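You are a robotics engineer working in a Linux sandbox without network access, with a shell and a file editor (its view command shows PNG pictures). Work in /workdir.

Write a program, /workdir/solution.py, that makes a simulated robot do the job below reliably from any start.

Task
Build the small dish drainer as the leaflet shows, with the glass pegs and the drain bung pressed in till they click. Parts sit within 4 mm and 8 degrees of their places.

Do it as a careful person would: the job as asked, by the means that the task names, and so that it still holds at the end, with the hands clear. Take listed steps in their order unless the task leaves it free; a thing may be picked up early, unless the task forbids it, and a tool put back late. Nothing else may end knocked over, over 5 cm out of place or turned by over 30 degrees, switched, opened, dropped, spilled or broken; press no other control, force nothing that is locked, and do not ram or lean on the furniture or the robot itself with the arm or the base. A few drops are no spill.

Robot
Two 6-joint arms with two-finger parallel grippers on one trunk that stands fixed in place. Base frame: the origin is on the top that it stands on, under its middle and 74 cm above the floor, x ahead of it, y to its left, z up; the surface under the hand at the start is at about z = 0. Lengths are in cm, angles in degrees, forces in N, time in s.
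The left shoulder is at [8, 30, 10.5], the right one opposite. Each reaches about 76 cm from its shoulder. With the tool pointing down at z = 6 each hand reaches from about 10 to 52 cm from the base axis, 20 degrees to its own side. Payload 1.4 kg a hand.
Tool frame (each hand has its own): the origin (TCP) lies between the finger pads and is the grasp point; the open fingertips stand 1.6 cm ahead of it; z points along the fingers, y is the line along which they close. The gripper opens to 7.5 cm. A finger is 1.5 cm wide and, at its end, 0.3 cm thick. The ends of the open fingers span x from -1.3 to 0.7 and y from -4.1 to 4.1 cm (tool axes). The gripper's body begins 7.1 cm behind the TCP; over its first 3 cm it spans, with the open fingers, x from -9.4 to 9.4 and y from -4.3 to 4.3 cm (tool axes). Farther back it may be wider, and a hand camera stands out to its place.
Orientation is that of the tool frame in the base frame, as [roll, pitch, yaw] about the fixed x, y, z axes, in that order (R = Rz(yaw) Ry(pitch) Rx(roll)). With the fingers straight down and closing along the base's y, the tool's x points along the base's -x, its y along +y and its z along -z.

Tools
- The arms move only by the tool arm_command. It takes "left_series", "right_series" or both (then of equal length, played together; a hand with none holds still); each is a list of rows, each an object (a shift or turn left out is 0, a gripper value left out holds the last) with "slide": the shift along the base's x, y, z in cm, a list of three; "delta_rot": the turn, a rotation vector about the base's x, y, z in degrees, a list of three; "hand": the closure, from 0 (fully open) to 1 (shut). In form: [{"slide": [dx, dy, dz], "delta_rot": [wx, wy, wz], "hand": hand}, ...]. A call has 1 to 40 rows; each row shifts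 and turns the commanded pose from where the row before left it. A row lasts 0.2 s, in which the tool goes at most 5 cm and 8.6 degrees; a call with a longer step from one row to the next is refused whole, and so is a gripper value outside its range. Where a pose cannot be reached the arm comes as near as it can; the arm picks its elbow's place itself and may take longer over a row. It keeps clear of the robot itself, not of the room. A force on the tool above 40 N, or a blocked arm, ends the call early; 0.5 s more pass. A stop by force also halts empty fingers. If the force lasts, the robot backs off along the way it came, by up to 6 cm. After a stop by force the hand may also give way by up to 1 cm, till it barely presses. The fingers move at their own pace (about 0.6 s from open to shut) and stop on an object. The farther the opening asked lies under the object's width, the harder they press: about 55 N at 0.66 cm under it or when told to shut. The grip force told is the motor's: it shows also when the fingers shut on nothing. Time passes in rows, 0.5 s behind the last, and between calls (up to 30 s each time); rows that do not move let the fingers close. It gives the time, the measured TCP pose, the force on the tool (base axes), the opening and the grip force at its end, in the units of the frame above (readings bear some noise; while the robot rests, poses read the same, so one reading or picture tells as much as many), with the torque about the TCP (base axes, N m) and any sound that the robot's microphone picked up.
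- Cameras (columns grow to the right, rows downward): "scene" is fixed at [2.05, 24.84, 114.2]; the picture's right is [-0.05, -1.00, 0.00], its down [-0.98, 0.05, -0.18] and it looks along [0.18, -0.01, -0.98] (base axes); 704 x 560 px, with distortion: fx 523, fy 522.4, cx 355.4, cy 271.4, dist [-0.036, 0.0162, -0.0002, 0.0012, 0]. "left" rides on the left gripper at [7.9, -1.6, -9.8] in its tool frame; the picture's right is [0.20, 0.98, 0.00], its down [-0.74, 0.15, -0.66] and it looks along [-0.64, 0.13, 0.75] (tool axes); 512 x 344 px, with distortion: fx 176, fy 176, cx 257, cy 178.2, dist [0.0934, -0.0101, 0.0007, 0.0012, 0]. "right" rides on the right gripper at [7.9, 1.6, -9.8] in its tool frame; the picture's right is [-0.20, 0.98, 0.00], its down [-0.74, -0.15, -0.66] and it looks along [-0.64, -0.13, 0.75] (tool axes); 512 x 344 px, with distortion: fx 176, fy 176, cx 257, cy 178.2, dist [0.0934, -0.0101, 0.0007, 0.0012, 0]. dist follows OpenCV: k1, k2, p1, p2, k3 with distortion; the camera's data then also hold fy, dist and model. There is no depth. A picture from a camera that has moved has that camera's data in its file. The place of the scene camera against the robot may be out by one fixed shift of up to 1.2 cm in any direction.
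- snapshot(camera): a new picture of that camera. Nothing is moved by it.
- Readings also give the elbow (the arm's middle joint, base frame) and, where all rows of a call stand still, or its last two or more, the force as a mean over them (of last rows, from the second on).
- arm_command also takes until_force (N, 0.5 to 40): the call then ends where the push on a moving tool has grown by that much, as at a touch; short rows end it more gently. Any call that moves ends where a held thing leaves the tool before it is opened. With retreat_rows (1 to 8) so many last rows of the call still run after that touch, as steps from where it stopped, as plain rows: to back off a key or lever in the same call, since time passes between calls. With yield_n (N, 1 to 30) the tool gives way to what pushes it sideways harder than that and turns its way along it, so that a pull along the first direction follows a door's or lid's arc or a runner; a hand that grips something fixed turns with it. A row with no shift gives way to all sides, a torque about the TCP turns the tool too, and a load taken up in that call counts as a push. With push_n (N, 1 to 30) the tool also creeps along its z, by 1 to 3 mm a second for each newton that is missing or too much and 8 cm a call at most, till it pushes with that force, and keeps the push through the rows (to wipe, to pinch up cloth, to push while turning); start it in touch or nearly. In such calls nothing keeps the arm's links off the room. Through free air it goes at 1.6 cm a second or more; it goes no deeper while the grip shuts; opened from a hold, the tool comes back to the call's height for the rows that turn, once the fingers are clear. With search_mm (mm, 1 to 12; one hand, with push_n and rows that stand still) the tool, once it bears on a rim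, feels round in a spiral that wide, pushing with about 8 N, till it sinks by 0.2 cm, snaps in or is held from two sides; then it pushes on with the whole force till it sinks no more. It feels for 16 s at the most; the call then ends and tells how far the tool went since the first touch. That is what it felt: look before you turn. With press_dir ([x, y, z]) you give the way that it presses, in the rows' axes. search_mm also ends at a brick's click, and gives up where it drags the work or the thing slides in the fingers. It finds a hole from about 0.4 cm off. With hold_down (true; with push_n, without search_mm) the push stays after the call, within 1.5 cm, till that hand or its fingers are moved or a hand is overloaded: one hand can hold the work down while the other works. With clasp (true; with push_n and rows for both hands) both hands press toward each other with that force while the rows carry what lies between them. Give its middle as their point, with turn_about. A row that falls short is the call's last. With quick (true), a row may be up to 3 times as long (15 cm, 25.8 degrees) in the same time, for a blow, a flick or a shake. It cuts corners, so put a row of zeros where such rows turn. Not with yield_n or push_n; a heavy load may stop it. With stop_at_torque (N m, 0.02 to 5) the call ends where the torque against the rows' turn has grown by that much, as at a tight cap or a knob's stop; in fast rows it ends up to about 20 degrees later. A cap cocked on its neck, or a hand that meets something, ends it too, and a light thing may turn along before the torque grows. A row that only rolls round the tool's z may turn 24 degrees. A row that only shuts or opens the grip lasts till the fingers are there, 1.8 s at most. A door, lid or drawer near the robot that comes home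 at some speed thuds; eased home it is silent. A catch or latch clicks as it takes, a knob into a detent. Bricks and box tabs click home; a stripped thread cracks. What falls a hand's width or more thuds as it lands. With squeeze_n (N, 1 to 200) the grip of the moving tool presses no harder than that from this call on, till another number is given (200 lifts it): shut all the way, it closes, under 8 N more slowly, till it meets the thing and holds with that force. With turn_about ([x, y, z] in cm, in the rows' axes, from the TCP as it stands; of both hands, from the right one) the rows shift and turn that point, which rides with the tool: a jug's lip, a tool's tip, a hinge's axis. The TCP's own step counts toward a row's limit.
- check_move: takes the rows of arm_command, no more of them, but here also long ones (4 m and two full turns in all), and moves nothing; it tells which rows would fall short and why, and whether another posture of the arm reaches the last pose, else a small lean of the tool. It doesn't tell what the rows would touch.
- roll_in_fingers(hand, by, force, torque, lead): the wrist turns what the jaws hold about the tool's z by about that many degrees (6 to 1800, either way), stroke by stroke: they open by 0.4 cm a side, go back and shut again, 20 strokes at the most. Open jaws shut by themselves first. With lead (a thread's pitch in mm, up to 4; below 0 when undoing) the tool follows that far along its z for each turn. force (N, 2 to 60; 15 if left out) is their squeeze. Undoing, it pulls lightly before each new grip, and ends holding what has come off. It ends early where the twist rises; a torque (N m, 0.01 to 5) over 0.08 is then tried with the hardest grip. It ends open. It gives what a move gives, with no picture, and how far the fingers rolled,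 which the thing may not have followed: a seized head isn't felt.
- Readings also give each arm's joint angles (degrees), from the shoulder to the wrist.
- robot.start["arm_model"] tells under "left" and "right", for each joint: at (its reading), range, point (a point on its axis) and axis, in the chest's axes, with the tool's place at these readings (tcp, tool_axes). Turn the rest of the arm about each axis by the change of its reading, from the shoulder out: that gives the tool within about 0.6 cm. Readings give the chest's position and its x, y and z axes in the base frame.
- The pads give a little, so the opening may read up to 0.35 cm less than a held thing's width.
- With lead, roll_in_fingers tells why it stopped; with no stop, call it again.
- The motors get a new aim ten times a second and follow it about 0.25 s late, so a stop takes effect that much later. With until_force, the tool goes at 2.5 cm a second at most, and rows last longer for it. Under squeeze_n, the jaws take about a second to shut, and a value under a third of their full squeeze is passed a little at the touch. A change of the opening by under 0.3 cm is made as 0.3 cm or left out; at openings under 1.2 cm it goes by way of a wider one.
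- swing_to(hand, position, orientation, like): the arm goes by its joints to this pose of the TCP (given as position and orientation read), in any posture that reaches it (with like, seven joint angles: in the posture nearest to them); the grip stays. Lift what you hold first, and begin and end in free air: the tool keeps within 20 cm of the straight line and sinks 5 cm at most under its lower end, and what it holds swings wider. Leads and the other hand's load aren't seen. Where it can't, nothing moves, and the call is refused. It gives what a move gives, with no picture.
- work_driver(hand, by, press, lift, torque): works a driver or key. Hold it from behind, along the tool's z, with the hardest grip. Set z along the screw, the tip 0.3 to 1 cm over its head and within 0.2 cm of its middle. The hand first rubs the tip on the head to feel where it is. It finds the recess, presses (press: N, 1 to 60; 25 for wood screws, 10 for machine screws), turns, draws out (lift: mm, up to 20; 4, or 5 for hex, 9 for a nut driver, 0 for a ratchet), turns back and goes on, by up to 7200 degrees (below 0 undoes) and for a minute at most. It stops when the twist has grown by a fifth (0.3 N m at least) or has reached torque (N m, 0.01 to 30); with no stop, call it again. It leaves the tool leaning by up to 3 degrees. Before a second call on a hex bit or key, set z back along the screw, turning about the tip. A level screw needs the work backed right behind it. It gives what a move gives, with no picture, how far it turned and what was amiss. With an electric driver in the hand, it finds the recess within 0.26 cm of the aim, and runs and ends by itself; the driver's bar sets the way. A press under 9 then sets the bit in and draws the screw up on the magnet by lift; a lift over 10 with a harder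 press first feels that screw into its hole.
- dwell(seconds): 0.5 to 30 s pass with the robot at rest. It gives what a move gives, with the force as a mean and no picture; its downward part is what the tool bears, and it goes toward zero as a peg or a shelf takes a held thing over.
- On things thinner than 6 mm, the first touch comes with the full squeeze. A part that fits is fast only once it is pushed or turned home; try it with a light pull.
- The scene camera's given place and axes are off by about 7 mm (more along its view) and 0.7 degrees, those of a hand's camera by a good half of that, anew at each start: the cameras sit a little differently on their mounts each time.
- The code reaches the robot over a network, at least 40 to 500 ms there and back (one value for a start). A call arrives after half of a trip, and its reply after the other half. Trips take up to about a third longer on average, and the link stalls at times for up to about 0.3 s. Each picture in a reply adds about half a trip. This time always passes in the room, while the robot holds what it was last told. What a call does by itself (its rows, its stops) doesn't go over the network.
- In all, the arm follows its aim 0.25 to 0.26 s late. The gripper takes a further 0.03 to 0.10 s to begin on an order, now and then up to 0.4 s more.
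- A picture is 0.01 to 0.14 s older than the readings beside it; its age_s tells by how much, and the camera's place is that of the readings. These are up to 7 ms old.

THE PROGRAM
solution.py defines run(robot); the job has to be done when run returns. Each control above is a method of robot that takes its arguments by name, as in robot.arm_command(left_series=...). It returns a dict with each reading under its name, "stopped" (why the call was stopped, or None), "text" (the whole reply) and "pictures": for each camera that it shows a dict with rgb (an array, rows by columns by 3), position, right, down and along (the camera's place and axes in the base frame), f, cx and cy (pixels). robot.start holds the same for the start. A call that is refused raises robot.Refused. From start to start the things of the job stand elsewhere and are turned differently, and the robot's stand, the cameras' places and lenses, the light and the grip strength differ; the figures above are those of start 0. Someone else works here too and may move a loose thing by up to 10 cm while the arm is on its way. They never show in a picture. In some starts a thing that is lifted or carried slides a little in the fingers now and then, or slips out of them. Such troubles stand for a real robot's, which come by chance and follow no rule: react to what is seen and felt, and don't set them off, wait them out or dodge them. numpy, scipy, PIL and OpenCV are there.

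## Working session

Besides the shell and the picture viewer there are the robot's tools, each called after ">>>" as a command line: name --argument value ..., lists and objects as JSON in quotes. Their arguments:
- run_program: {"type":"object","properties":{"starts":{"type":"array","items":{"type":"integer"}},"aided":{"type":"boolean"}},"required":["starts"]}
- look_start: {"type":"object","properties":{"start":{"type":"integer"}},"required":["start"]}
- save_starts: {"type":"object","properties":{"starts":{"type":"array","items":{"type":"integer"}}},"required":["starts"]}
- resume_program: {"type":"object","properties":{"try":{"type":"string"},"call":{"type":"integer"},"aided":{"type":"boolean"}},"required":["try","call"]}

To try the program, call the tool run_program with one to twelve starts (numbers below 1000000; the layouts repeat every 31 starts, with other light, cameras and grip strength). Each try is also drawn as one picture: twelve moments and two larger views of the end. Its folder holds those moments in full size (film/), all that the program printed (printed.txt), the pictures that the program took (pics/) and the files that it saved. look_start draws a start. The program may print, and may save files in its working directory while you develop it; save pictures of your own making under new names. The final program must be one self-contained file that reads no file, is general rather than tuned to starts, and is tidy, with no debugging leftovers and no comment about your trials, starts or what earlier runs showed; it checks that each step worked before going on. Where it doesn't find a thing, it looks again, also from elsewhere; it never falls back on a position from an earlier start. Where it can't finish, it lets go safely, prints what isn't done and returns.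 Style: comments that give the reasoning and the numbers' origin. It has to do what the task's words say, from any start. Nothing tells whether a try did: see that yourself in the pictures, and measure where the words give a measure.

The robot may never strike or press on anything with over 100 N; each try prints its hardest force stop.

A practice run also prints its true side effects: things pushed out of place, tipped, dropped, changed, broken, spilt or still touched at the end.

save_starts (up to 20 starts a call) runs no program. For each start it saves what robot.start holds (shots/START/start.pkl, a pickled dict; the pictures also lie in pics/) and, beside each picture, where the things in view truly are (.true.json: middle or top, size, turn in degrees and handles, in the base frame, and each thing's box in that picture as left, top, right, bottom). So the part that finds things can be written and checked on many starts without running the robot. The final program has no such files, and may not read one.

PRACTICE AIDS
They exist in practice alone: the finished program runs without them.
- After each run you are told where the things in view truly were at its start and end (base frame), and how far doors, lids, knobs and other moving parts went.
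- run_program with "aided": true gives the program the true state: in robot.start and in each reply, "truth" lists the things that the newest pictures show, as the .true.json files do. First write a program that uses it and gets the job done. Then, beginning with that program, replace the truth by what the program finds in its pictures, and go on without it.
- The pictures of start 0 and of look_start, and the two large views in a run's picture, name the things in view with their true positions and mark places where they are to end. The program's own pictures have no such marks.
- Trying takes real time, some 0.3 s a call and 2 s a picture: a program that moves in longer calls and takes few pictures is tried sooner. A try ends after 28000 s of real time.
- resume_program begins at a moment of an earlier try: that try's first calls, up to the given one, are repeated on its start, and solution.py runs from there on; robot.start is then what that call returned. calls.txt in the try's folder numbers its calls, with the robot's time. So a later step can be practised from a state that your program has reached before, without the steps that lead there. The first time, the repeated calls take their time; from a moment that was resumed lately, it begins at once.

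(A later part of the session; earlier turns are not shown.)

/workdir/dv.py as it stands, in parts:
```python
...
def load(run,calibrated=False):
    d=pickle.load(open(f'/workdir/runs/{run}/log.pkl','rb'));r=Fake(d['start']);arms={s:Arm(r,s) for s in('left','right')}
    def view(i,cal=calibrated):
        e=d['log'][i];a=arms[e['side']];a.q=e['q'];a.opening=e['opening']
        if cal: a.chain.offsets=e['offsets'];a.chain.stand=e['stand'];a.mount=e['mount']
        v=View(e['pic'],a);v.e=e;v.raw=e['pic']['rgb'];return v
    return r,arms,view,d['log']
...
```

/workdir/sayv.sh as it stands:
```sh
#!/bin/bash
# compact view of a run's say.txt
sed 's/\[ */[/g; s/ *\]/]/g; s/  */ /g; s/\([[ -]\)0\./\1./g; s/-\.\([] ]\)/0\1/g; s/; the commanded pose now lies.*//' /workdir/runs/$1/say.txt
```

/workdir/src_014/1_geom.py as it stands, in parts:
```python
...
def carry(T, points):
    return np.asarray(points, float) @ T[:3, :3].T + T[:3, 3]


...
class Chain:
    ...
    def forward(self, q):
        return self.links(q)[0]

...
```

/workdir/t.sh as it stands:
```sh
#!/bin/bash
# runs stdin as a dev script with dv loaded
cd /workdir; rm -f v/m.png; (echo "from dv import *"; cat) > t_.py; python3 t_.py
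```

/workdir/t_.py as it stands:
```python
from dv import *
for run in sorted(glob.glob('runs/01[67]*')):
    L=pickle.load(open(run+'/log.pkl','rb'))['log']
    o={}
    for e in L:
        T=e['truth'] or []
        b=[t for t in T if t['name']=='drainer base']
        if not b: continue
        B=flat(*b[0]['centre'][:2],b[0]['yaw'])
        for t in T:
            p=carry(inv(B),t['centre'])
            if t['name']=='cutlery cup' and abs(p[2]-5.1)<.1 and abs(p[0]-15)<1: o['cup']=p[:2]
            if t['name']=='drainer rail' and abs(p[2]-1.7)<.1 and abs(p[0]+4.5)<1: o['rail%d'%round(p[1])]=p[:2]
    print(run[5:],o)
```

```bash
cd /workdir && ./sayv.sh 016_start1 | cut -c1-260 | sed -n 1,75p
```

```text
cal left [.97 .99 .99 1. .99 .99 1. 1. .99 .93 1.] [.18 .56 -.26 1.51 .99 -2.] [. 0 -.37 -.24 -.93 -2.27 -.26 -2.58]
rail (array([42.18, 48.06]), 92); rail (array([44.1 , 12.63]), 88); hoop stand (array([22.35, 63.23]), 175); cup (array([18.76, 4.96]), 94); peg stand (array([35.12, 3.75]), 0); divider stand (array([25.29, -5.22]), 98); bung (array([18.41, -6.41]), 0); 
== rail 0 22
 v11 rail 1.00 151 [.11 -.23 .06 -.04 -.1 -.22] v12 rail .98 132 [-.04 -.15 .13 -.06 -.2 -.22] L0.34 L0.09
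 v13 rail .95 107 [.21 -.2 .06 -.12 -.23 .05] shut 2.15 [-.02 -.05 .15 -.05 .11 -.09] axis [. .01 -1.] x [.03 -1. -.01] [-31.74 37.56 77.53 63.47 89.91 62.32]
 held .94 107 [0 -.01 . -.02 0 -.01] slid .95 [.02 .05 -.03 1.82 -.17 -.05]2.15 [.4 .4 -1.2]
 v15 base .93 196 [-.08 .11 .07 -.06 .07 -.01] held .85 107 [-.01 .01 .01 . .03 .04] slid .86 [0 .07 . 1.99 -.03 .05]
 v16 base .95 128 [-.06 .03 -.01 -.03 .11 .01] held .94 105 [-.01 .01 .02 .01 .06 .08] slid .96 [-.02 .05 .03 1.48 .08 .07] off [-.13 -.06 3.6 -.33 -.15 .79]
 L0.21 L0.08 v17 base .96 114 [-.11 .03 . .02 .22 .1] held .94 105 [-.01 .01 .02 . .02 .09] slid .95 [-.01 0 .01 -.43 -.03 .07] off [.08 -.1 2.08 .01 -.44 -.36]
 L0.21 L0.05 >45 t112 l p [35.28 36.21 2.98] z [0 . -1.] F [-.3 -.7 3.] op 2.15 {'until_force': 6} stopped in row 12 (left hand): the force on the tool changed by as much as was asked 
 DOWN [-.11 .09 -.03 .18 .35 .]
 >46 t114 l p [35.29 36.19 3.] z [0 . -1.] F [.4 -.3 -.5] op 3.35 
 v18 base .96 263 [-.04 -.04 .08 -.02 .08 -.02] placed .98 152 [.03 .03 -.04 .8 -.11 -.09]
== rail 0 48
 v19 rail 1.00 209 [-.01 -.06 .03 -.31 -.05 -.16] v20 rail .99 175 [.09 -.28 .16 -.49 .18 .3] L0.10 L0.02
 v21 rail .93 121 [-.27 -.18 .04 -.39 .31 -.29] shut 2.15 [-.17 0 .1 .12 -.06 .53] axis [.01 0 -1.] x [.03 1. 0] [29.5 40.12 73.91 64.53 88.76 -60.31]
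 held .90 120 [-.01 . -.01 -.18 .04 -.04] slid .94 [.07 -.02 .09 -1.75 -.38 .13]2.15 [.2 .6 -2.]
 v23 base .99 386 [0 -.14 .01 .14 .13 .04] held .82 120 [-.02 0 -.02 -.15 .18 .03] slid .83 [-.03 -.01 -.04 -.47 .36 .03]
 v24 base .99 303 [-.05 .16 -.02 .14 .02 -.14] held .89 120 [-.01 .01 -.01 -.17 .13 .13] slid .94 [.05 -.01 .07 -1.76 -.28 .31] off [-.17 -.28 3.55 -.32 .3 1.3]
 L0.38 L0.05 v25 base .97 298 [-.08 .05 -.01 .06 .12 -.03] held .89 120 [-.01 .01 -.01 -.15 .12 .12] slid .93 [.05 -.01 .07 -1.65 -.3 .31] off [. .12 2.09 .27 .16 -.01]
 L0.12 >71 t177 l p [26.16 36.23 4.32] z [0 0 -1.] F [-1.9 -.7 -1.6] op 2.15 {'until_force': 6} stopped in row 5 (left hand): the force on the tool changed by as much as was asked 
 DOWN [.04 -.12 1.36 -.1 -.22 -.06]
 AGAIN
 v26 base .98 301 [.01 .01 . . .12 -.07] held .92 119 [0 .01 .02 -.26 .49 .27] slid .95 [.04 -.01 .06 -1.75 .46 .36] off [-.17 .09 2.93 -.16 .29 .2]
 L0.29 L0.14 v27 base .97 296 [-.08 .02 -.02 .06 .07 .04] held .93 119 [. .01 .03 -.23 .47 .31] slid .95 [.03 -.01 .06 -1.66 .47 .38] off [-.08 .17 2.17 .05 . .01]
 L0.21 L0.11 >79 t193 l p [26.1 36.31 4.36] z [. -.01 -1.] F [-1.9 -1.1 2.] op 2.15 {'until_force': 6} stopped in row 5 (left hand): the force on the tool changed by as much as was asked 
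 DOWN [. -.17 1.45 -.08 -.13 -.07]
 >80 t198 l p [26.28 36.13 2.86] z [-.01 -.03 -1.] F [.8 -1.5 3.4] op 2.15 {'push_n': 8, 'press_dir': [0, 0, -1], 'search_mm': 4} stopped in row 8 (left hand): it sank and bears again, or is held from two sides ['the left tool went since the first touch: [.18,
 >81 t200 l p [26.26 36.12 2.84] z [-.01 -.03 -1.] F [.1 . .7] op 3.35 
 v28 base .96 456 [.03 .01 -.02 -.18 .11 .04] placed .95 132 [.05 .02 .01 .11 -.01 -.1]
== hoop 0 83
 v29 hoop stand .86 593 [.4 -.44 -.15 -.7 -.72 .39] v30 hoop stand .81 547 [.24 -.25 -.19 -.44 -.5 -.04] L0.14
 v31 hoop stand .76 485 [.1 -.17 -.02 -.79 -.56 -.1] shut .48 [.05 -.01 -.23 .11 -.32 -.25] axis [-.23 .37 -.9] x [-.17 -.93 -.34] [-44.57 36.12 63.45 72.99 114.73 38.77]
 held .96 80 [.04 .06 .02 .2 -.02 -.04] slid .95 [.18 .13 .22 .14 .37 .31]0.48 [-2.6 -3.3 -2.5]
 v33 base 1.00 350 [.08 -.02 -.14 .09 .23 -.29] site 1.00 305 [0 0 0 . . -.01] held .82 80 [.04 .04 -.02 0 -.06 .05] slid .86 [.16 .11 .15 .06 .72 .45]
 v34 base .99 284 [-.22 .09 -.1 .21 .18 .05] site .99 241 [. . -.01 .01 . .] held .89 80 [.03 .06 -.01 .1 -.06 .09] slid .89 [.05 .07 .03 .08 -.01 .15] off [. .51 3.8 .55 -.2 -.84]
 L0.40 L0.09 v35 base .98 284 [-.19 .07 -.09 .27 .2 .22] site .98 243 [.01 .01 -.01 .01 . .] held .86 80 [.02 .06 -.01 .12 .01 .07] slid .88 [.08 .09 .1 .02 .43 .19] off [-.13 .12 2.47 -.02 -.05 -.05]
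 L0.09 L0.12 L0.08 L0.10 L0.14 L0.08 >108 t259 l p [31.08 46.5 9.87] z [.35 .24 -.91] F [-.2 -.1 .7] op .48 {'until_force': 6} 
 DOWN [-.12 .09 -.19 .22 .03 -.51]
 >109 t260 l p [31.17 46.51 9.83] z [.35 .24 -.91] F [-.8 .4 .9] op 2.18 
 v36 base 1.00 237 [.02 .05 -.05 .25 .17 -.09] placed .90 68 [.04 .07 .03 .22 .05 .22]
== hoop 0 111
 v37 hoop stand .87 469 [.14 -.11 -.19 -.2 -.22 .12] v38 hoop stand .82 452 [.13 -.06 -.22 -.03 -.23 .01] L0.21 L0.03
 v39 hoop stand .74 424 [-.05 -.08 -.07 -.57 -.25 -.18] shut .48 [.1 -.01 -.12 .17 -.42 -.28] axis [-.38 .37 -.85] x [-.22 -.92 -.31] [-45.23 37.35 63.38 77.97 121.89 37.79]
 held .92 83 [.04 .04 .03 .05 -.11 -.15] slid .91 [.27 .15 .34 -.46 .46 .55]0.48 [-2.5 -.8 -1.7]
 v41 base 1.00 303 [-.09 -.03 -.08 .13 .1 -.07] site 1.00 264 [0 0 0 0 . 0] held .80 83 [.05 .01 -.04 -.28 -.08 -.27] slid .86 [.08 .02 .12 -.81 .8 -.18]
 v42 base .99 259 [-.02 .18 -.05 .2 .18 .03] site 1.00 226 [. . -.01 . . .01] held .89 83 [.01 .01 -.04 -.18 .09 -.23] slid .89 [. .01 . -.56 .81 -.17] off [.24 .12 3.68 .04 -.28 -1.28]
 L0.21 L0.11 v43 base 1.00 254 [-.14 .09 -.06 .12 .17 .27] site 1.00 219 [. . 0 . . .] held .87 83 [.03 .04 -.03 -.03 0 -.2] slid .92 [.03 .04 .06 -.44 .83 -.02] off [-.17 .14 2.49 . -.15 -.46]
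 L0.12 L0.14 L0.08 L0.07 >135 t318 l p [30.96 43.05 9.97] z [.34 .39 -.85] F [.7 .7 1.3] op .48 {'until_force': 6} 
 DOWN [-.04 .03 -.22 .16 -.22 -.39]
 >136 t319 l p [30.99 43.04 9.95] z [.34 .39 -.85] F [.6 .2 .9] op 2.18 
 v44 base 1.00 234 [-.04 .05 -.04 .24 .15 -.18] placed .91 68 [.02 .04 -.2 -.05 -.21 .27]
== hoop 0 138
 v45 hoop stand .88 410 [.06 -.02 -.21 -.25 -.23 .06] v46 hoop stand .81 377 [.07 -.16 -.15 -.35 -.06 .03] L0.35 L0.05
 v47 hoop stand .81 370 [-.03 -.12 .01 -.72 -.45 -.12] shut .49 [.02 .05 -.11 -.64 -.21 -.07] axis [-.36 .38 -.85] x [-.22 -.92 -.32] [-48.73 30.1 74.52 71.08 121.52 33.43]
 held .89 83 [.07 -.03 -.05 -.53 -.13 -.03] slid .93 [.13 -.03 .07 -1.03 .21 .16]0.49 [-2.4 -2.5 -1.7]
 v49 base 1.00 312 [-.04 -.01 -.07 .12 .11 -.09] site 1.00 270 [0 0 -.01 0 . -.02] held .87 83 [.08 -.03 0 -.35 -.23 -.14] slid .88 [.18 -.01 .16 -.77 -.31 .02]
 v50 base 1.00 283 [-.1 .14 -.04 .23 .19 .31] site 1.00 244 [. . 0 0 .01 .] held .90 83 [.07 -.03 -.02 -.35 -.26 -.08] slid .94 [.07 -.05 -.03 -.75 -.07 -.11] off [.23 .21 3.78 -.04 -.72 -1.17]
 L0.30 L0.09 v51 base 1.00 276 [-.1 .08 -.05 .07 .18 .12] site 1.00 250 [. . 0 . . .] held .88 83 [.06 -.02 -.07 -.42 -.06 -.02] slid .93 [.02 -.05 -.11 -.77 .72 -.03] off [.01 .08 2.46 .01 .42 .14]
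 L0.08 >159 t368 l p [30.76 39.76 11.75] z [.35 .39 -.85] F [-2. -.1 -1.7] op .48 {'until_force': 6} stopped in row 5 (left hand): the force on the tool changed by as much as was asked 
 DOWN [.01 -.25 1.57 -.71 .01 -.05]
 AGAIN
 v52 base 1.00 267 [-.04 .12 -.02 .47 .23 .] site 1.00 236 [0 0 . .02 .01 .] held .92 83 [.03 .23 -.08 .65 .06 -.07] slid .94 [.09 .3 -.09 1.46 -.11 -.01] off [.05 .04 3.14 .51 -.5 -.17]
 L0.37 L0.22 v53 base 1.00 279 [-.05 .15 -.1 .47 .31 -.16] site 1.00 245 [0 0 . .01 .01 0] held .82 83 [-.01 .21 -.06 .67 .22 -.25] slid .94 [0 .27 -.28 1.65 -.32 -.4] off [-.1 .15 2.33 .51 -.06 -.23]
 L0.14 L0.09 L0.10 L0.03 >169 t390 l p [30.81 39.63 9.95] z [.35 .4 -.85] F [.1 -.9 .4] op .48 {'until_force': 6} 
 DOWN [-.01 -.02 -.23 .11 -.18 -.05]
 >170 t392 l p [30.86 39.68 9.94] z [.35 .4 -.85] F [2.8 -.4 .8] op 2.18 
 v54 base 1.00 243 [-.03 .08 -.01 .13 .18 -.02] placed .77 71 [-.06 -.05 -.05 2.09 .48 -.07]
== hoop 0 172
 v55 hoop stand .93 376 [.08 -.08 -.15 -.77 -.44 .08] v56 hoop stand .91 348 [.2 -.36 -.16 -.74 -.36 .11] L0.08
 v57 hoop stand .84 326 [.01 -.27 -.06 -.89 -.21 -.28] shut .49 [-.04 -.03 -.2 -.04 -.12 .16] axis [-.24 .21 -.95] x [-.12 -.98 -.18] [-58.33 27.86 75.52 72.19 108.25 27.63]
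 held .92 78 [.05 -.03 -.01 -.25 -.05 .22] slid .96 [.13 0 .14 -.5 .18 .57]0.49 [-1.9 -1.8 -1.1]
 v59 base .99 472 [-.04 -.07 -.1 .09 .22 -.03] site .99 395 [.01 0 . 0 . -.03] held .86 78 [.05 -.04 -.01 -.25 -.12 .2] slid .87 [.17 -.04 .23 -.88 -.42 .23]
 v60 base 1.00 414 [-.05 .15 -.06 .2 .2 .02] site .99 355 [. . -.01 0 0 -.01] held .86 77 [.05 -.04 -.01 -.23 -.1 .4] slid .86 [.06 -.04 .02 -.41 .19 .61] off [.65 -.01 3.76 .07 -.97 -.25]
 L0.20 L0.08 v61 base .99 393 [-.17 .13 -.05 .21 .18 .16] site .99 342 [. 0 0 -.01 . -.01] held .83 77 [.04 -.04 -.01 -.27 -.09 .33] slid .84 [.08 -.03 -.24 .12 -.95 .4] off [-.1 .09 2.46 -.19 .09 .17]
```

```bash
cd /workdir && ./t.sh <<'E'
import os
names={'rail':'drainer rail','hoop':'plate hoop','cup':'cutlery cup','divider':'cup divider','peg':'glass peg','bung':'drain bung'}
for run in sorted(os.listdir('runs')):
    if run[:3] not in('016','017'): continue
    r,arms,view,L=load(run,True)
    prev=None;out=[]
    for i,e in enumerate(L):
        t=e['tag'].split()
        if len(t)<2 or t[0] not in('shut','lifted','over','align') or not e['truth']: prev=None;continue
        a=arms[e['side']];a.chain.offsets=e['offsets'];a.chain.stand=e['stand'];T=a.chain.forward(e['q'])
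        c=[x for x in e['truth'] if t[1] in x['name'] and 'stand' not in x['name'] and 'holder' not in x['name'] and 'rack' not in x['name']]
        if not c: continue
        x=min(c,key=lambda x:norm(np.array(x['centre'])-T[:3,3]-3*T[:3,2]))
        p=carry(inv(T),x['centre'])
        if t[0]=='shut': prev=p;pt=x.get('tilt');continue
        if prev is not None and norm(p-prev)>(0.9 if t[0]=='over' else .35) and e['opening']>.2: out.append((i,e['tag'],(p-prev).round(2),x.get('tilt'),round(e['opening'],2)))
        prev=p
    print(run,len(L))
    for o in out[:12]: print('   ',*o)
print(L[40]['truth'][0])
E
```

```text
016_start0 160
    23 over rail [ 1.68  3.38 -0.29] 4 2.14
    34 lifted hoop [0.34 0.27 0.03] 2 0.49
    35 over hoop [-0.17 -2.25 -0.57] 4 0.49
    43 over hoop [-0.44 -1.81 -0.91] 3 0.48
    51 over hoop [ 0.53 -1.81 -0.44] 1 0.49
    59 over hoop [-0.04 -1.7  -1.1 ] 2 0.49
    64 align hoop [ 0.36  0.2  -0.55] 4 0.49
    66 align hoop [-0.13 -0.46 -0.22] 14 0.49
    73 over hoop [ 0.68 -1.77 -0.59] 11 0.49
    74 align hoop [ 0.11 -0.1   0.42] 1 0.49
    81 over hoop [ 0.62 -1.78 -0.89] 3 0.49
    91 over hoop [ 0.68 -1.88 -1.03] 6 0.48
016_start1 145
    23 over rail [ 0.53 -1.11 -0.2 ] 0 2.15
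    33 over hoop [-0.8   0.38  0.24] 2 0.48
    40 lifted hoop [-0.53 -3.17 -1.48] 1 0.48
    41 over hoop [-0.81  0.49  0.34] 1 0.48
    49 over hoop [-0.76  0.44  0.33] 2 0.49
    59 over hoop [-0.88  0.39  0.16] 3 0.49
    66 lifted hoop [-0.36 -3.11 -1.49] 1 0.49
    67 over hoop [-0.8   0.46  0.19] 6 0.49
    74 lifted hoop [-0.3  -2.96 -1.38] 1 0.48
    75 over hoop [-0.91  0.25  0.2 ] 10 0.48
    83 over hoop [-0.86  0.28  0.35] 13 0.48
    117 over peg [ 0.57 -0.71 -0.27] 24 1.34
016_start12 189
    23 over rail [ 1.29  1.47 -0.21] 2 2.13
    47 over hoop [-0.61 -0.78 -0.25] 2 0.49
    50 align hoop [-0.06 -0.37 -0.21] 6 0.49
    57 over hoop [-0.4  -0.82 -0.4 ] 1 0.48
    65 over hoop [-0.32 -0.98 -0.26] 2 0.48
    73 over hoop [-0.31 -0.94 -0.49] 1 0.48
    81 over hoop [-0.11 -1.08 -0.39] 12 0.49
    89 over hoop [-0.18 -0.94 -0.5 ] 14 0.48
    90 align hoop [ 0.36 -0.05  0.08] 1 0.48
    138 over peg [ 0.3   1.35 -0.55] 19 1.3
    139 align peg [ 0.27 -0.17  0.36] 1 1.3
    148 over peg [ 0.44  1.26 -0.81] 23 1.33
016_start16 108
    44 lifted hoop [ 0.03 -0.33  0.67] 4 0.46
016_start2 155
    23 over rail [ 1.1  -1.65 -0.22] 0 2.14
    30 lifted hoop [-0.34 -3.   -0.82] 1 0.49
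    31 over hoop [-1.62  1.1   0.74] 2 0.49
    38 lifted hoop [-0.53 -3.1  -1.43] 1 0.49
    39 over hoop [-1.47  1.1   0.88] 1 0.49
    42 align hoop [-0.07 -0.33 -0.14] 3 0.49
    44 align hoop [ 0.06 -0.27 -0.32] 7 0.49
    56 lifted hoop [-0.2  -3.24 -0.89] 1 0.49
    57 over hoop [-1.58  1.13  0.38] 2 0.49
    64 lifted hoop [-0.28 -3.04 -1.45] 1 0.49
    65 over hoop [-1.37  1.14  0.59] 2 0.49
    72 lifted hoop [-0.36 -3.03 -1.35] 2 0.48
016_start26 155
    42 align hoop [-0.25 -0.35 -0.37] 6 0.49
    54 align hoop [-0.16 -0.6  -0.36] 9 0.49
    56 align hoop [-0.23 -0.35 -0.1 ] 7 0.49
    58 align hoop [-0.22  0.12 -0.26] 2 0.45
    60 align hoop [ 0.02 -0.71 -0.71] 9 0.42
    134 align peg [ 0.15  0.21 -0.51] 5 1.29
    136 align peg [ 0.24  0.23 -0.5 ] 6 1.29
    140 align peg [-0.06  0.21 -1.13] 4 1.29
    144 align peg [ 0.07 -0.34  0.08] 2 1.29
    150 align peg [ 0.19  0.04 -0.35] 9 1.29
016_start3 55
    40 align hoop [ 0.46 -0.85 -0.72] 12 0.48
016_start30 174
    23 over rail [-0.39  1.17 -0.18] 1 2.13
    28 align rail [-0.18 -0.12  0.28] 1 2.13
    47 over hoop [ 1.01 -0.41 -0.31] 8 0.48
    57 over hoop [ 0.88 -0.43 -0.59] 1 0.48
    66 lifted hoop [ 0.45 -0.04  0.71] 1 0.45
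    67 over hoop [ 0.77 -0.38 -0.55] 2 0.45
    75 over hoop [ 0.79 -0.25 -0.56] 0 0.5
    80 align hoop [ 0.56  0.23 -0.19] 6 0.48
    87 over hoop [ 0.78 -0.39 -0.54] 10 0.48
    101 over hoop [ 0.69 -0.58 -0.57] 12 0.48
    142 align peg [ 0.18 -0.03  0.35] 1 1.3
    150 align peg [0.15 0.26 0.38] 1 1.3
016_start4 30
016_start6 145
016_start7 155
    25 over rail [-1.18 -0.68 -0.31] 0 2.11
    80 align hoop [-0.12 -0.38 -0.19] 4 0.48
    82 align hoop [-0.42 -0.44 -0.33] 8 0.48
    84 align hoop [ 0.02 -0.49 -0.41] 16 0.48
    94 align hoop [-0.11 -0.7  -0.29] 7 0.48
    125 over peg [-0.46 -0.77 -0.15] 27 1.28
    133 over peg [-0.86 -0.55  0.1 ] 38 1.31
    134 align peg [ 0.38 -0.27 -0.21] 0 1.31
    143 over peg [-1.13 -0.29  0.07] 36 1.31
016_start8 158
    66 lifted hoop [0.43 0.03 1.  ] 1 0.47
    109 align divider [0.05 0.02 0.4 ] 2 0.31
017_start0 39
    29 over rail [ 1.71  3.33 -0.16] 2 2.16
017_start12 45
    19 align rail [-0.09 -0.04  0.39] 0 2.14
    33 over rail [ 1.19  1.54 -0.25] 1 2.13
017_start2 171
    29 over rail [ 0.56 -1.7  -0.09] 0 2.18
    46 lifted hoop [-0.36 -3.16 -0.49] 1 0.49
    47 over hoop [-1.26  0.86  0.34] 2 0.49
    66 lifted hoop [-0.08 -3.35 -0.67] 1 0.37
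    67 over hoop [-1.36  1.06  0.24] 4 0.37
    81 over hoop [-1.21  1.    0.25] 12 0.48
    94 lifted hoop [-0.12 -3.37 -0.67] 1 0.49
    95 over hoop [-1.19  1.04  0.43] 13 0.49
    163 over peg [ 0.08 -1.34 -0.05] 11 1.29
017_start3 255
    60 align hoop [0.1  0.83 0.06] 12 0.42
017_start30 156
    29 over rail [-0.17  1.21  0.1 ] 4 2.13
    43 over hoop [ 0.64 -0.37 -0.61] 2 0.48
    108 align cup [-0.35 -0.05  1.28] 7 5.54
017_start7 165
    29 over rail [-0.74 -0.54 -0.3 ] 0 2.14
    116 align hoop [ 0.02 -0.36 -0.2 ] 13 0.48
    120 align hoop [-0.09 -0.29 -0.18] 20 0.48
    122 align hoop [-0.15 -0.43 -0.21] 27 0.48
{'name': 'drainer base', 'centre': [25.3, 31.8, 1.2], 'size': [40.0, 24.0, 2.3], 'yaw': -91.0, 'tilt': 0, 'foot_top_z': [0.0, 2.3]}
```

```bash
cd /workdir && ./sayv.sh 016_start12 | cut -c1-250 | awk '/== peg/{n++} n>=1 && n<=4' | sed 's/stopped in row.*asked//; s/ v[0-9]* base [^h]*held/ held/' | head -90
```

```text
== peg 0 447
 v134 peg stand .94 303 [-.22 .24 .15 -.24 -.08 .15] v135 peg stand .94 301 [.01 -.06 .19 -.39 -.18 .03] L0.26 L0.10
 v136 peg stand .95 236 [.08 -.34 .29 -.59 -.19 .1] shut 1.3 [-.15 .02 -.03 .3 -.16 .06] axis [.13 -.13 -.98] x [-.65 .74 -.18] [50.8 33.94 65.89 71.89 87.63 2.41]
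 held .98 57 [.01 -.02 -.02 -.03 -.06 .01] slid .97 [.07 -.13 -.23 1.02 .09 .05]1.3 [-2.5 3. -1.6]
 held .74 57 [.07 -.07 -.03 -.31 -.22 .03] slid .84 [.17 -.33 -.43 .64 -.56 .1]
 held .95 57 [.04 . -.02 -.05 -.21 .03] slid .95 [.07 -.03 -.04 -.15 -.55 .06] off [-.59 .75 3.27 1.05 .93 -.49]
 L0.07 held .93 57 [.04 .01 -.02 . -.13 .02] slid .93 [.05 0 -.04 .04 -.28 .05] off [.08 .03 1.75 .18 -.59 .56]
 L0.09 >467 t972 l p [21.27 43.69 10.21] z [.13 .13 -.98] F [-1.4 -.1 1.4] op 1.3 {'until_force': 6}  
 DOWN [-.02 . .07 -.54 .05 .05]
 >468 t974 l p [21.15 43.57 9.63] z [.13 .13 -.98] F [-.2 -1.8 25.6] op 1.3 {'push_n': 28, 'press_dir': [0, 0, -1]} ['heard: snap', 'heard=snap']
 >469 t976 l p [21.4 43.74 10.08] z [.14 .14 -.98] F [-1.2 -2. 1.4] op 1.3 {'push_n': 1, 'press_dir': [0, 0, -1]} 
 >470 t978 l p [21.38 43.73 10.02] z [.13 .13 -.98] F [-1.7 -.9 -.9] op 3.21 
 v141 base .95 296 [-.11 .05 -.03 .12 .1 .08] placed .90 78 [.01 -.03 .02 .13 -.13 .]
== peg 0 472
 v142 peg stand .97 232 [.04 -.6 .25 -.75 .21 1.85] v143 peg stand 1.00 231 [-.07 -.28 .33 -.83 .13 .18] L0.05 v144 peg stand .95 225 [-.04 -.39 .34 -.86 .13 -.19] L0.15 v145 peg stand .98 221 [-.06 -.31 .35 -.83 .17 .07] L0.07 L0.09
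 v146 peg stand .85 217 [-.04 -.41 .42 -.99 .05 -.13] shut 1.33 [-.06 .07 -.05 .1 .01 .09] axis [.15 -.33 -.93] x [-.37 .86 -.36] [51.02 39.04 58.06 64.69 81.51 -14.42]
 held .89 61 [-.05 -.07 .01 -.19 .06 -.01] slid .95 [-.06 -.71 -.75 -3.59 .04 .14]1.33 [-3. 3.3 -2.2]
 held .77 62 [-.06 -.08 -.05 -.31 .12 -.02] slid .87 [-.05 -.36 -.37 1.35 -.33 .02]
 held .90 61 [-.02 -.05 -.05 -.23 .03 .] slid .90 [-.02 -.17 -.2 .47 -.15 .02] off [.2 .65 3.43 1.35 .1 -.46]
 L0.28 L0.02 held .92 62 [-.04 -.03 -.05 -.15 .09 -.02] slid .92 [-.04 -.16 -.23 .96 -.11 -.02] off [.06 . 1.93 -.06 -.03 -.06]
 L0.09 >498 t1032 l p [20.74 36.27 10.25] z [.15 .3 -.94] F [-.7 -2.8 -1.7] op 1.33 {'until_force': 6}  ['heard: snap', 'heard=snap']
 DOWN [-.13 .12 .12 .32 .36 -.49]
 >499 t1033 l p [20.77 36.27 10.29] z [.15 .3 -.94] F [.3 -.5 -.5] op 3.23 
 v151 base .95 257 [-.02 .01 -.08 .14 .26 .03] placed .92 79 [-.02 -.07 .04 .29 -.05 .]
== peg 0 501
 v152 peg stand .91 186 [-.15 -.61 .29 -.62 .06 3.5] v153 peg stand .94 189 [-.04 -.31 .22 -.6 .15 .09] L0.22 L0.08 L0.07
 v154 peg stand .98 133 [.1 -.43 .35 -.85 -.3 .54] shut 1.32 [-.15 .03 -.49 -.22 -.66 -.16] axis [.13 -.12 -.98] x [-.72 .67 -.18] [43.89 39.18 58.4 74.44 87.09 1.18]
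 held .91 56 [0 .01 -.03 .03 -.01 .] slid .95 [.05 -.08 -.32 1.92 .29 .01]1.32 [-3.2 2.9 -2.3]
 held .61 56 [.02 -.1 -.02 -.37 -.05 0] slid .82 [.1 -.38 -.48 .77 -.09 .03] SLID
 held .84 55 [-.02 .12 .01 .41 .15 -.02] slid .93 [-.12 .35 .25 .42 .51 -.05] off [-.11 .78 3.22 1.57 .55 -.08]
 L0.29 L0.07 held .89 55 [-.03 .14 -.04 .39 .14 -.02] slid .98 [-.16 .39 .26 .79 .77 -.06] off [.09 -.03 1.85 -.03 -.1 -.39]
 L0.15 >523 t1079 l p [19.66 28.43 11.12] z [.13 .13 -.98] F [-1.4 1.4 3.] op 1.32 {'until_force': 6}  
 DOWN [.07 .16 1.01 .12 -.1 -.32]
 AGAIN
 held .85 55 [-.03 .1 .02 .36 .2 -.03] slid .93 [-.13 .29 .27 -.07 .49 -.07] off [-.33 -.42 2.8 -.61 .79 -.09]
 L0.36 L0.08 held .91 55 [-.02 .11 0 .34 .17 -.02] slid .91 [-.13 .31 .22 .04 .58 -.05] off [.13 .09 1.97 .19 -.29 .12]
 L0.39 L0.04 >531 t1092 l p [19.67 28.4 11.14] z [.14 .12 -.98] F [-.3 1. -1.4] op 1.32 {'until_force': 6}  
 DOWN [.01 .07 1.04 -.1 .26 -.2]
 >532 t1110 l p [19.69 28.52 11.08] z [.14 .12 -.98] F [-.2 -.3 8.3] op 1.32 {'push_n': 8, 'press_dir': [0, 0, -1], 'search_mm': 4} ['the left tool went since the first touch: [-.01, .02, .0]']
 AGAIN
 held .84 55 [-.02 .09 . .32 .12 -.01] slid .91 [-.12 .29 .22 .47 .58 -.05] off [-.13 -.45 2.58 -.77 .71 -.24]
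 L0.58 L0.06 held .85 55 [-.04 .13 -.01 .41 .25 -.03] slid .91 [-.14 .33 .19 .52 .69 -.05] off [.06 -.02 2.05 .02 .11 -.03]
 L0.01 >539 t1121 l p [19.66 28.44 11.12] z [.13 .13 -.98] F [.2 -.5 .5] op 1.32 {'until_force': 6}  
 DOWN [.08 .09 1.05 -.12 -.06 -.24]
 AGAIN
 held .84 55 [-.03 .11 -.01 .33 .17 -.02] slid .88 [-.12 .31 .26 .1 .53 -.04] off [-.24 -.36 2.7 -.72 .57 -.2]
 L0.35 L0.20 held .84 55 [-.05 .12 -.03 .31 .26 -.04] slid .89 [-.16 .32 .21 -.3 .65 -.06] off [.2 .01 1.94 -.12 -.27 -.13]
 L0.16 L0.05 >547 t1134 l p [19.73 28.5 11.1] z [.13 .13 -.98] F [-1.4 -.2 3.3] op 1.32 {'until_force': 6}  
 DOWN [.07 .03 .97 .05 -.01 .28]
 >548 t1152 l p [19.75 28.57 11.09] z [.14 .1 -.99] F [.5 -1.6 7.5] op 1.32 {'push_n': 8, 'press_dir': [0, 0, -1], 'search_mm': 4} ['the left tool went since the first touch: [.0, .02, .0]']
 >549 t1154 l p [19.51 28.6 10.79] z [.13 .1 -.99] F [.5 .6 29.8] op 1.32 {'push_n': 28, 'press_dir': [0, 0, -1]} 
 >550 t1156 l p [19.76 28.62 11.14] z [.14 .1 -.99] F [-.5 -.9 .2] op 1.32 {'push_n': 1, 'press_dir': [0, 0, -1]} 
 >551 t1158 l p [19.51 28.61 10.77] z [.14 .1 -.99] F [-1.7 .5 29.3] op 1.32 {'push_n': 30, 'press_dir': [0, 0, -1]} 
 >552 t1161 l p [19.76 28.59 11.11] z [.14 .1 -.99] F [-1.1 -.2 .3] op 1.32 {'push_n': 1, 'press_dir': [0, 0, -1]} 
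 AGAIN
 held .84 55 [-.01 .11 .02 .35 .14 -.02] slid .95 [-.12 .34 .25 .24 .5 -.04] off [.06 -.28 2.77 .1 .94 -.1]
 L0.45 L0.11 held .84 55 [-.05 .14 -.03 .41 .23 -.03] slid .93 [-.15 .37 .25 .86 .82 -.04] off [.14 .07 1.95 .29 -.47 -.05]
 L0.51 L0.03 >560 t1174 l p [19.61 28.48 11.12] z [.13 .13 -.98] F [-1.8 -.2 1.2] op 1.32 {'until_force': 6}  
 DOWN [.11 .12 1.01 .04 .05 -.34]
 AGAIN
 held .85 55 [-.04 .12 -.03 .32 .21 -.03] slid .95 [-.16 .38 .32 .44 .8 -.05] off [-.14 -.28 2.75 -.51 .52 -.18]
 L0.45 L0.03 held .84 55 [-.02 .09 .01 .3 .17 -.02] slid .93 [-.16 .37 .27 .61 .85 -.05] off [.14 -.06 1.99 -.2 -.37 .16]
 L0.34 L0.15 >568 t1188 l p [19.66 28.43 11.12] z [.13 .13 -.98] F [-2. -.1 2.3] op 1.32 {'until_force': 6}  
 DOWN [.09 .04 1.03 -.17 -.12 -.72]
 >569 t1205 l p [19.71 28.48 11.09] z [.13 .13 -.98] F [-.7 -1. 8.6] op 1.32 {'push_n': 8, 'press_dir': [0, 0, -1], 'search_mm': 4} ['the left tool went since the first touch: [.0, .0, .0]']
 AGAIN

TROUBLE the peg did not go into its seat
== peg 1 571
 held .71 55 [-.03 .01 -.02 .04 .1 -.02] slid .78 [. -.06 -.2 .98 .37 .04]
 held .80 55 [-.03 .14 -.01 .43 .13 -.01] slid .93 [-.16 .41 .28 .92 .76 -.08] off [-.46 .2 3.52 .52 .92 -1.05]
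 L0.31 L0.07 held .71 56 [-.02 .11 -.01 .34 .17 -.02] slid .93 [-.17 .41 .26 .95 .93 -.04] SLID off [-.04 .21 2.22 .46 .57 -.09]
 L0.14 >580 t1227 l p [20. 28.46 9.82] z [.14 .14 -.98] F [1. 1.3 3.2] op 1.32 {'until_force': 6} 
 DOWN [-.13 -.02 -.03 -.15 -.01 -.8]
 >581 t1229 l p [19.81 28.52 9.38] z [.14 .14 -.98] F [.9 .8 26.] op 1.32 {'push_n': 28, 'press_dir': [0, 0, -1]} ['heard: snap', 'heard=snap']
 >582 t1232 l p [20.09 28.57 9.71] z [.14 .15 -.98] F [-.5 1.8 3.9] op 1.32 {'push_n': 1, 'press_dir': [0, 0, -1]} 
 >583 t1232 l p [20.08 28.53 9.7] z [.14 .14 -.98] F [.3 .1 .6] op 3.21 
 v172 base .96 415 [-.03 -.03 -.03 -.02 .08 .02] placed .90 78 [-.06 .03 .08 .62 .29 .]
```

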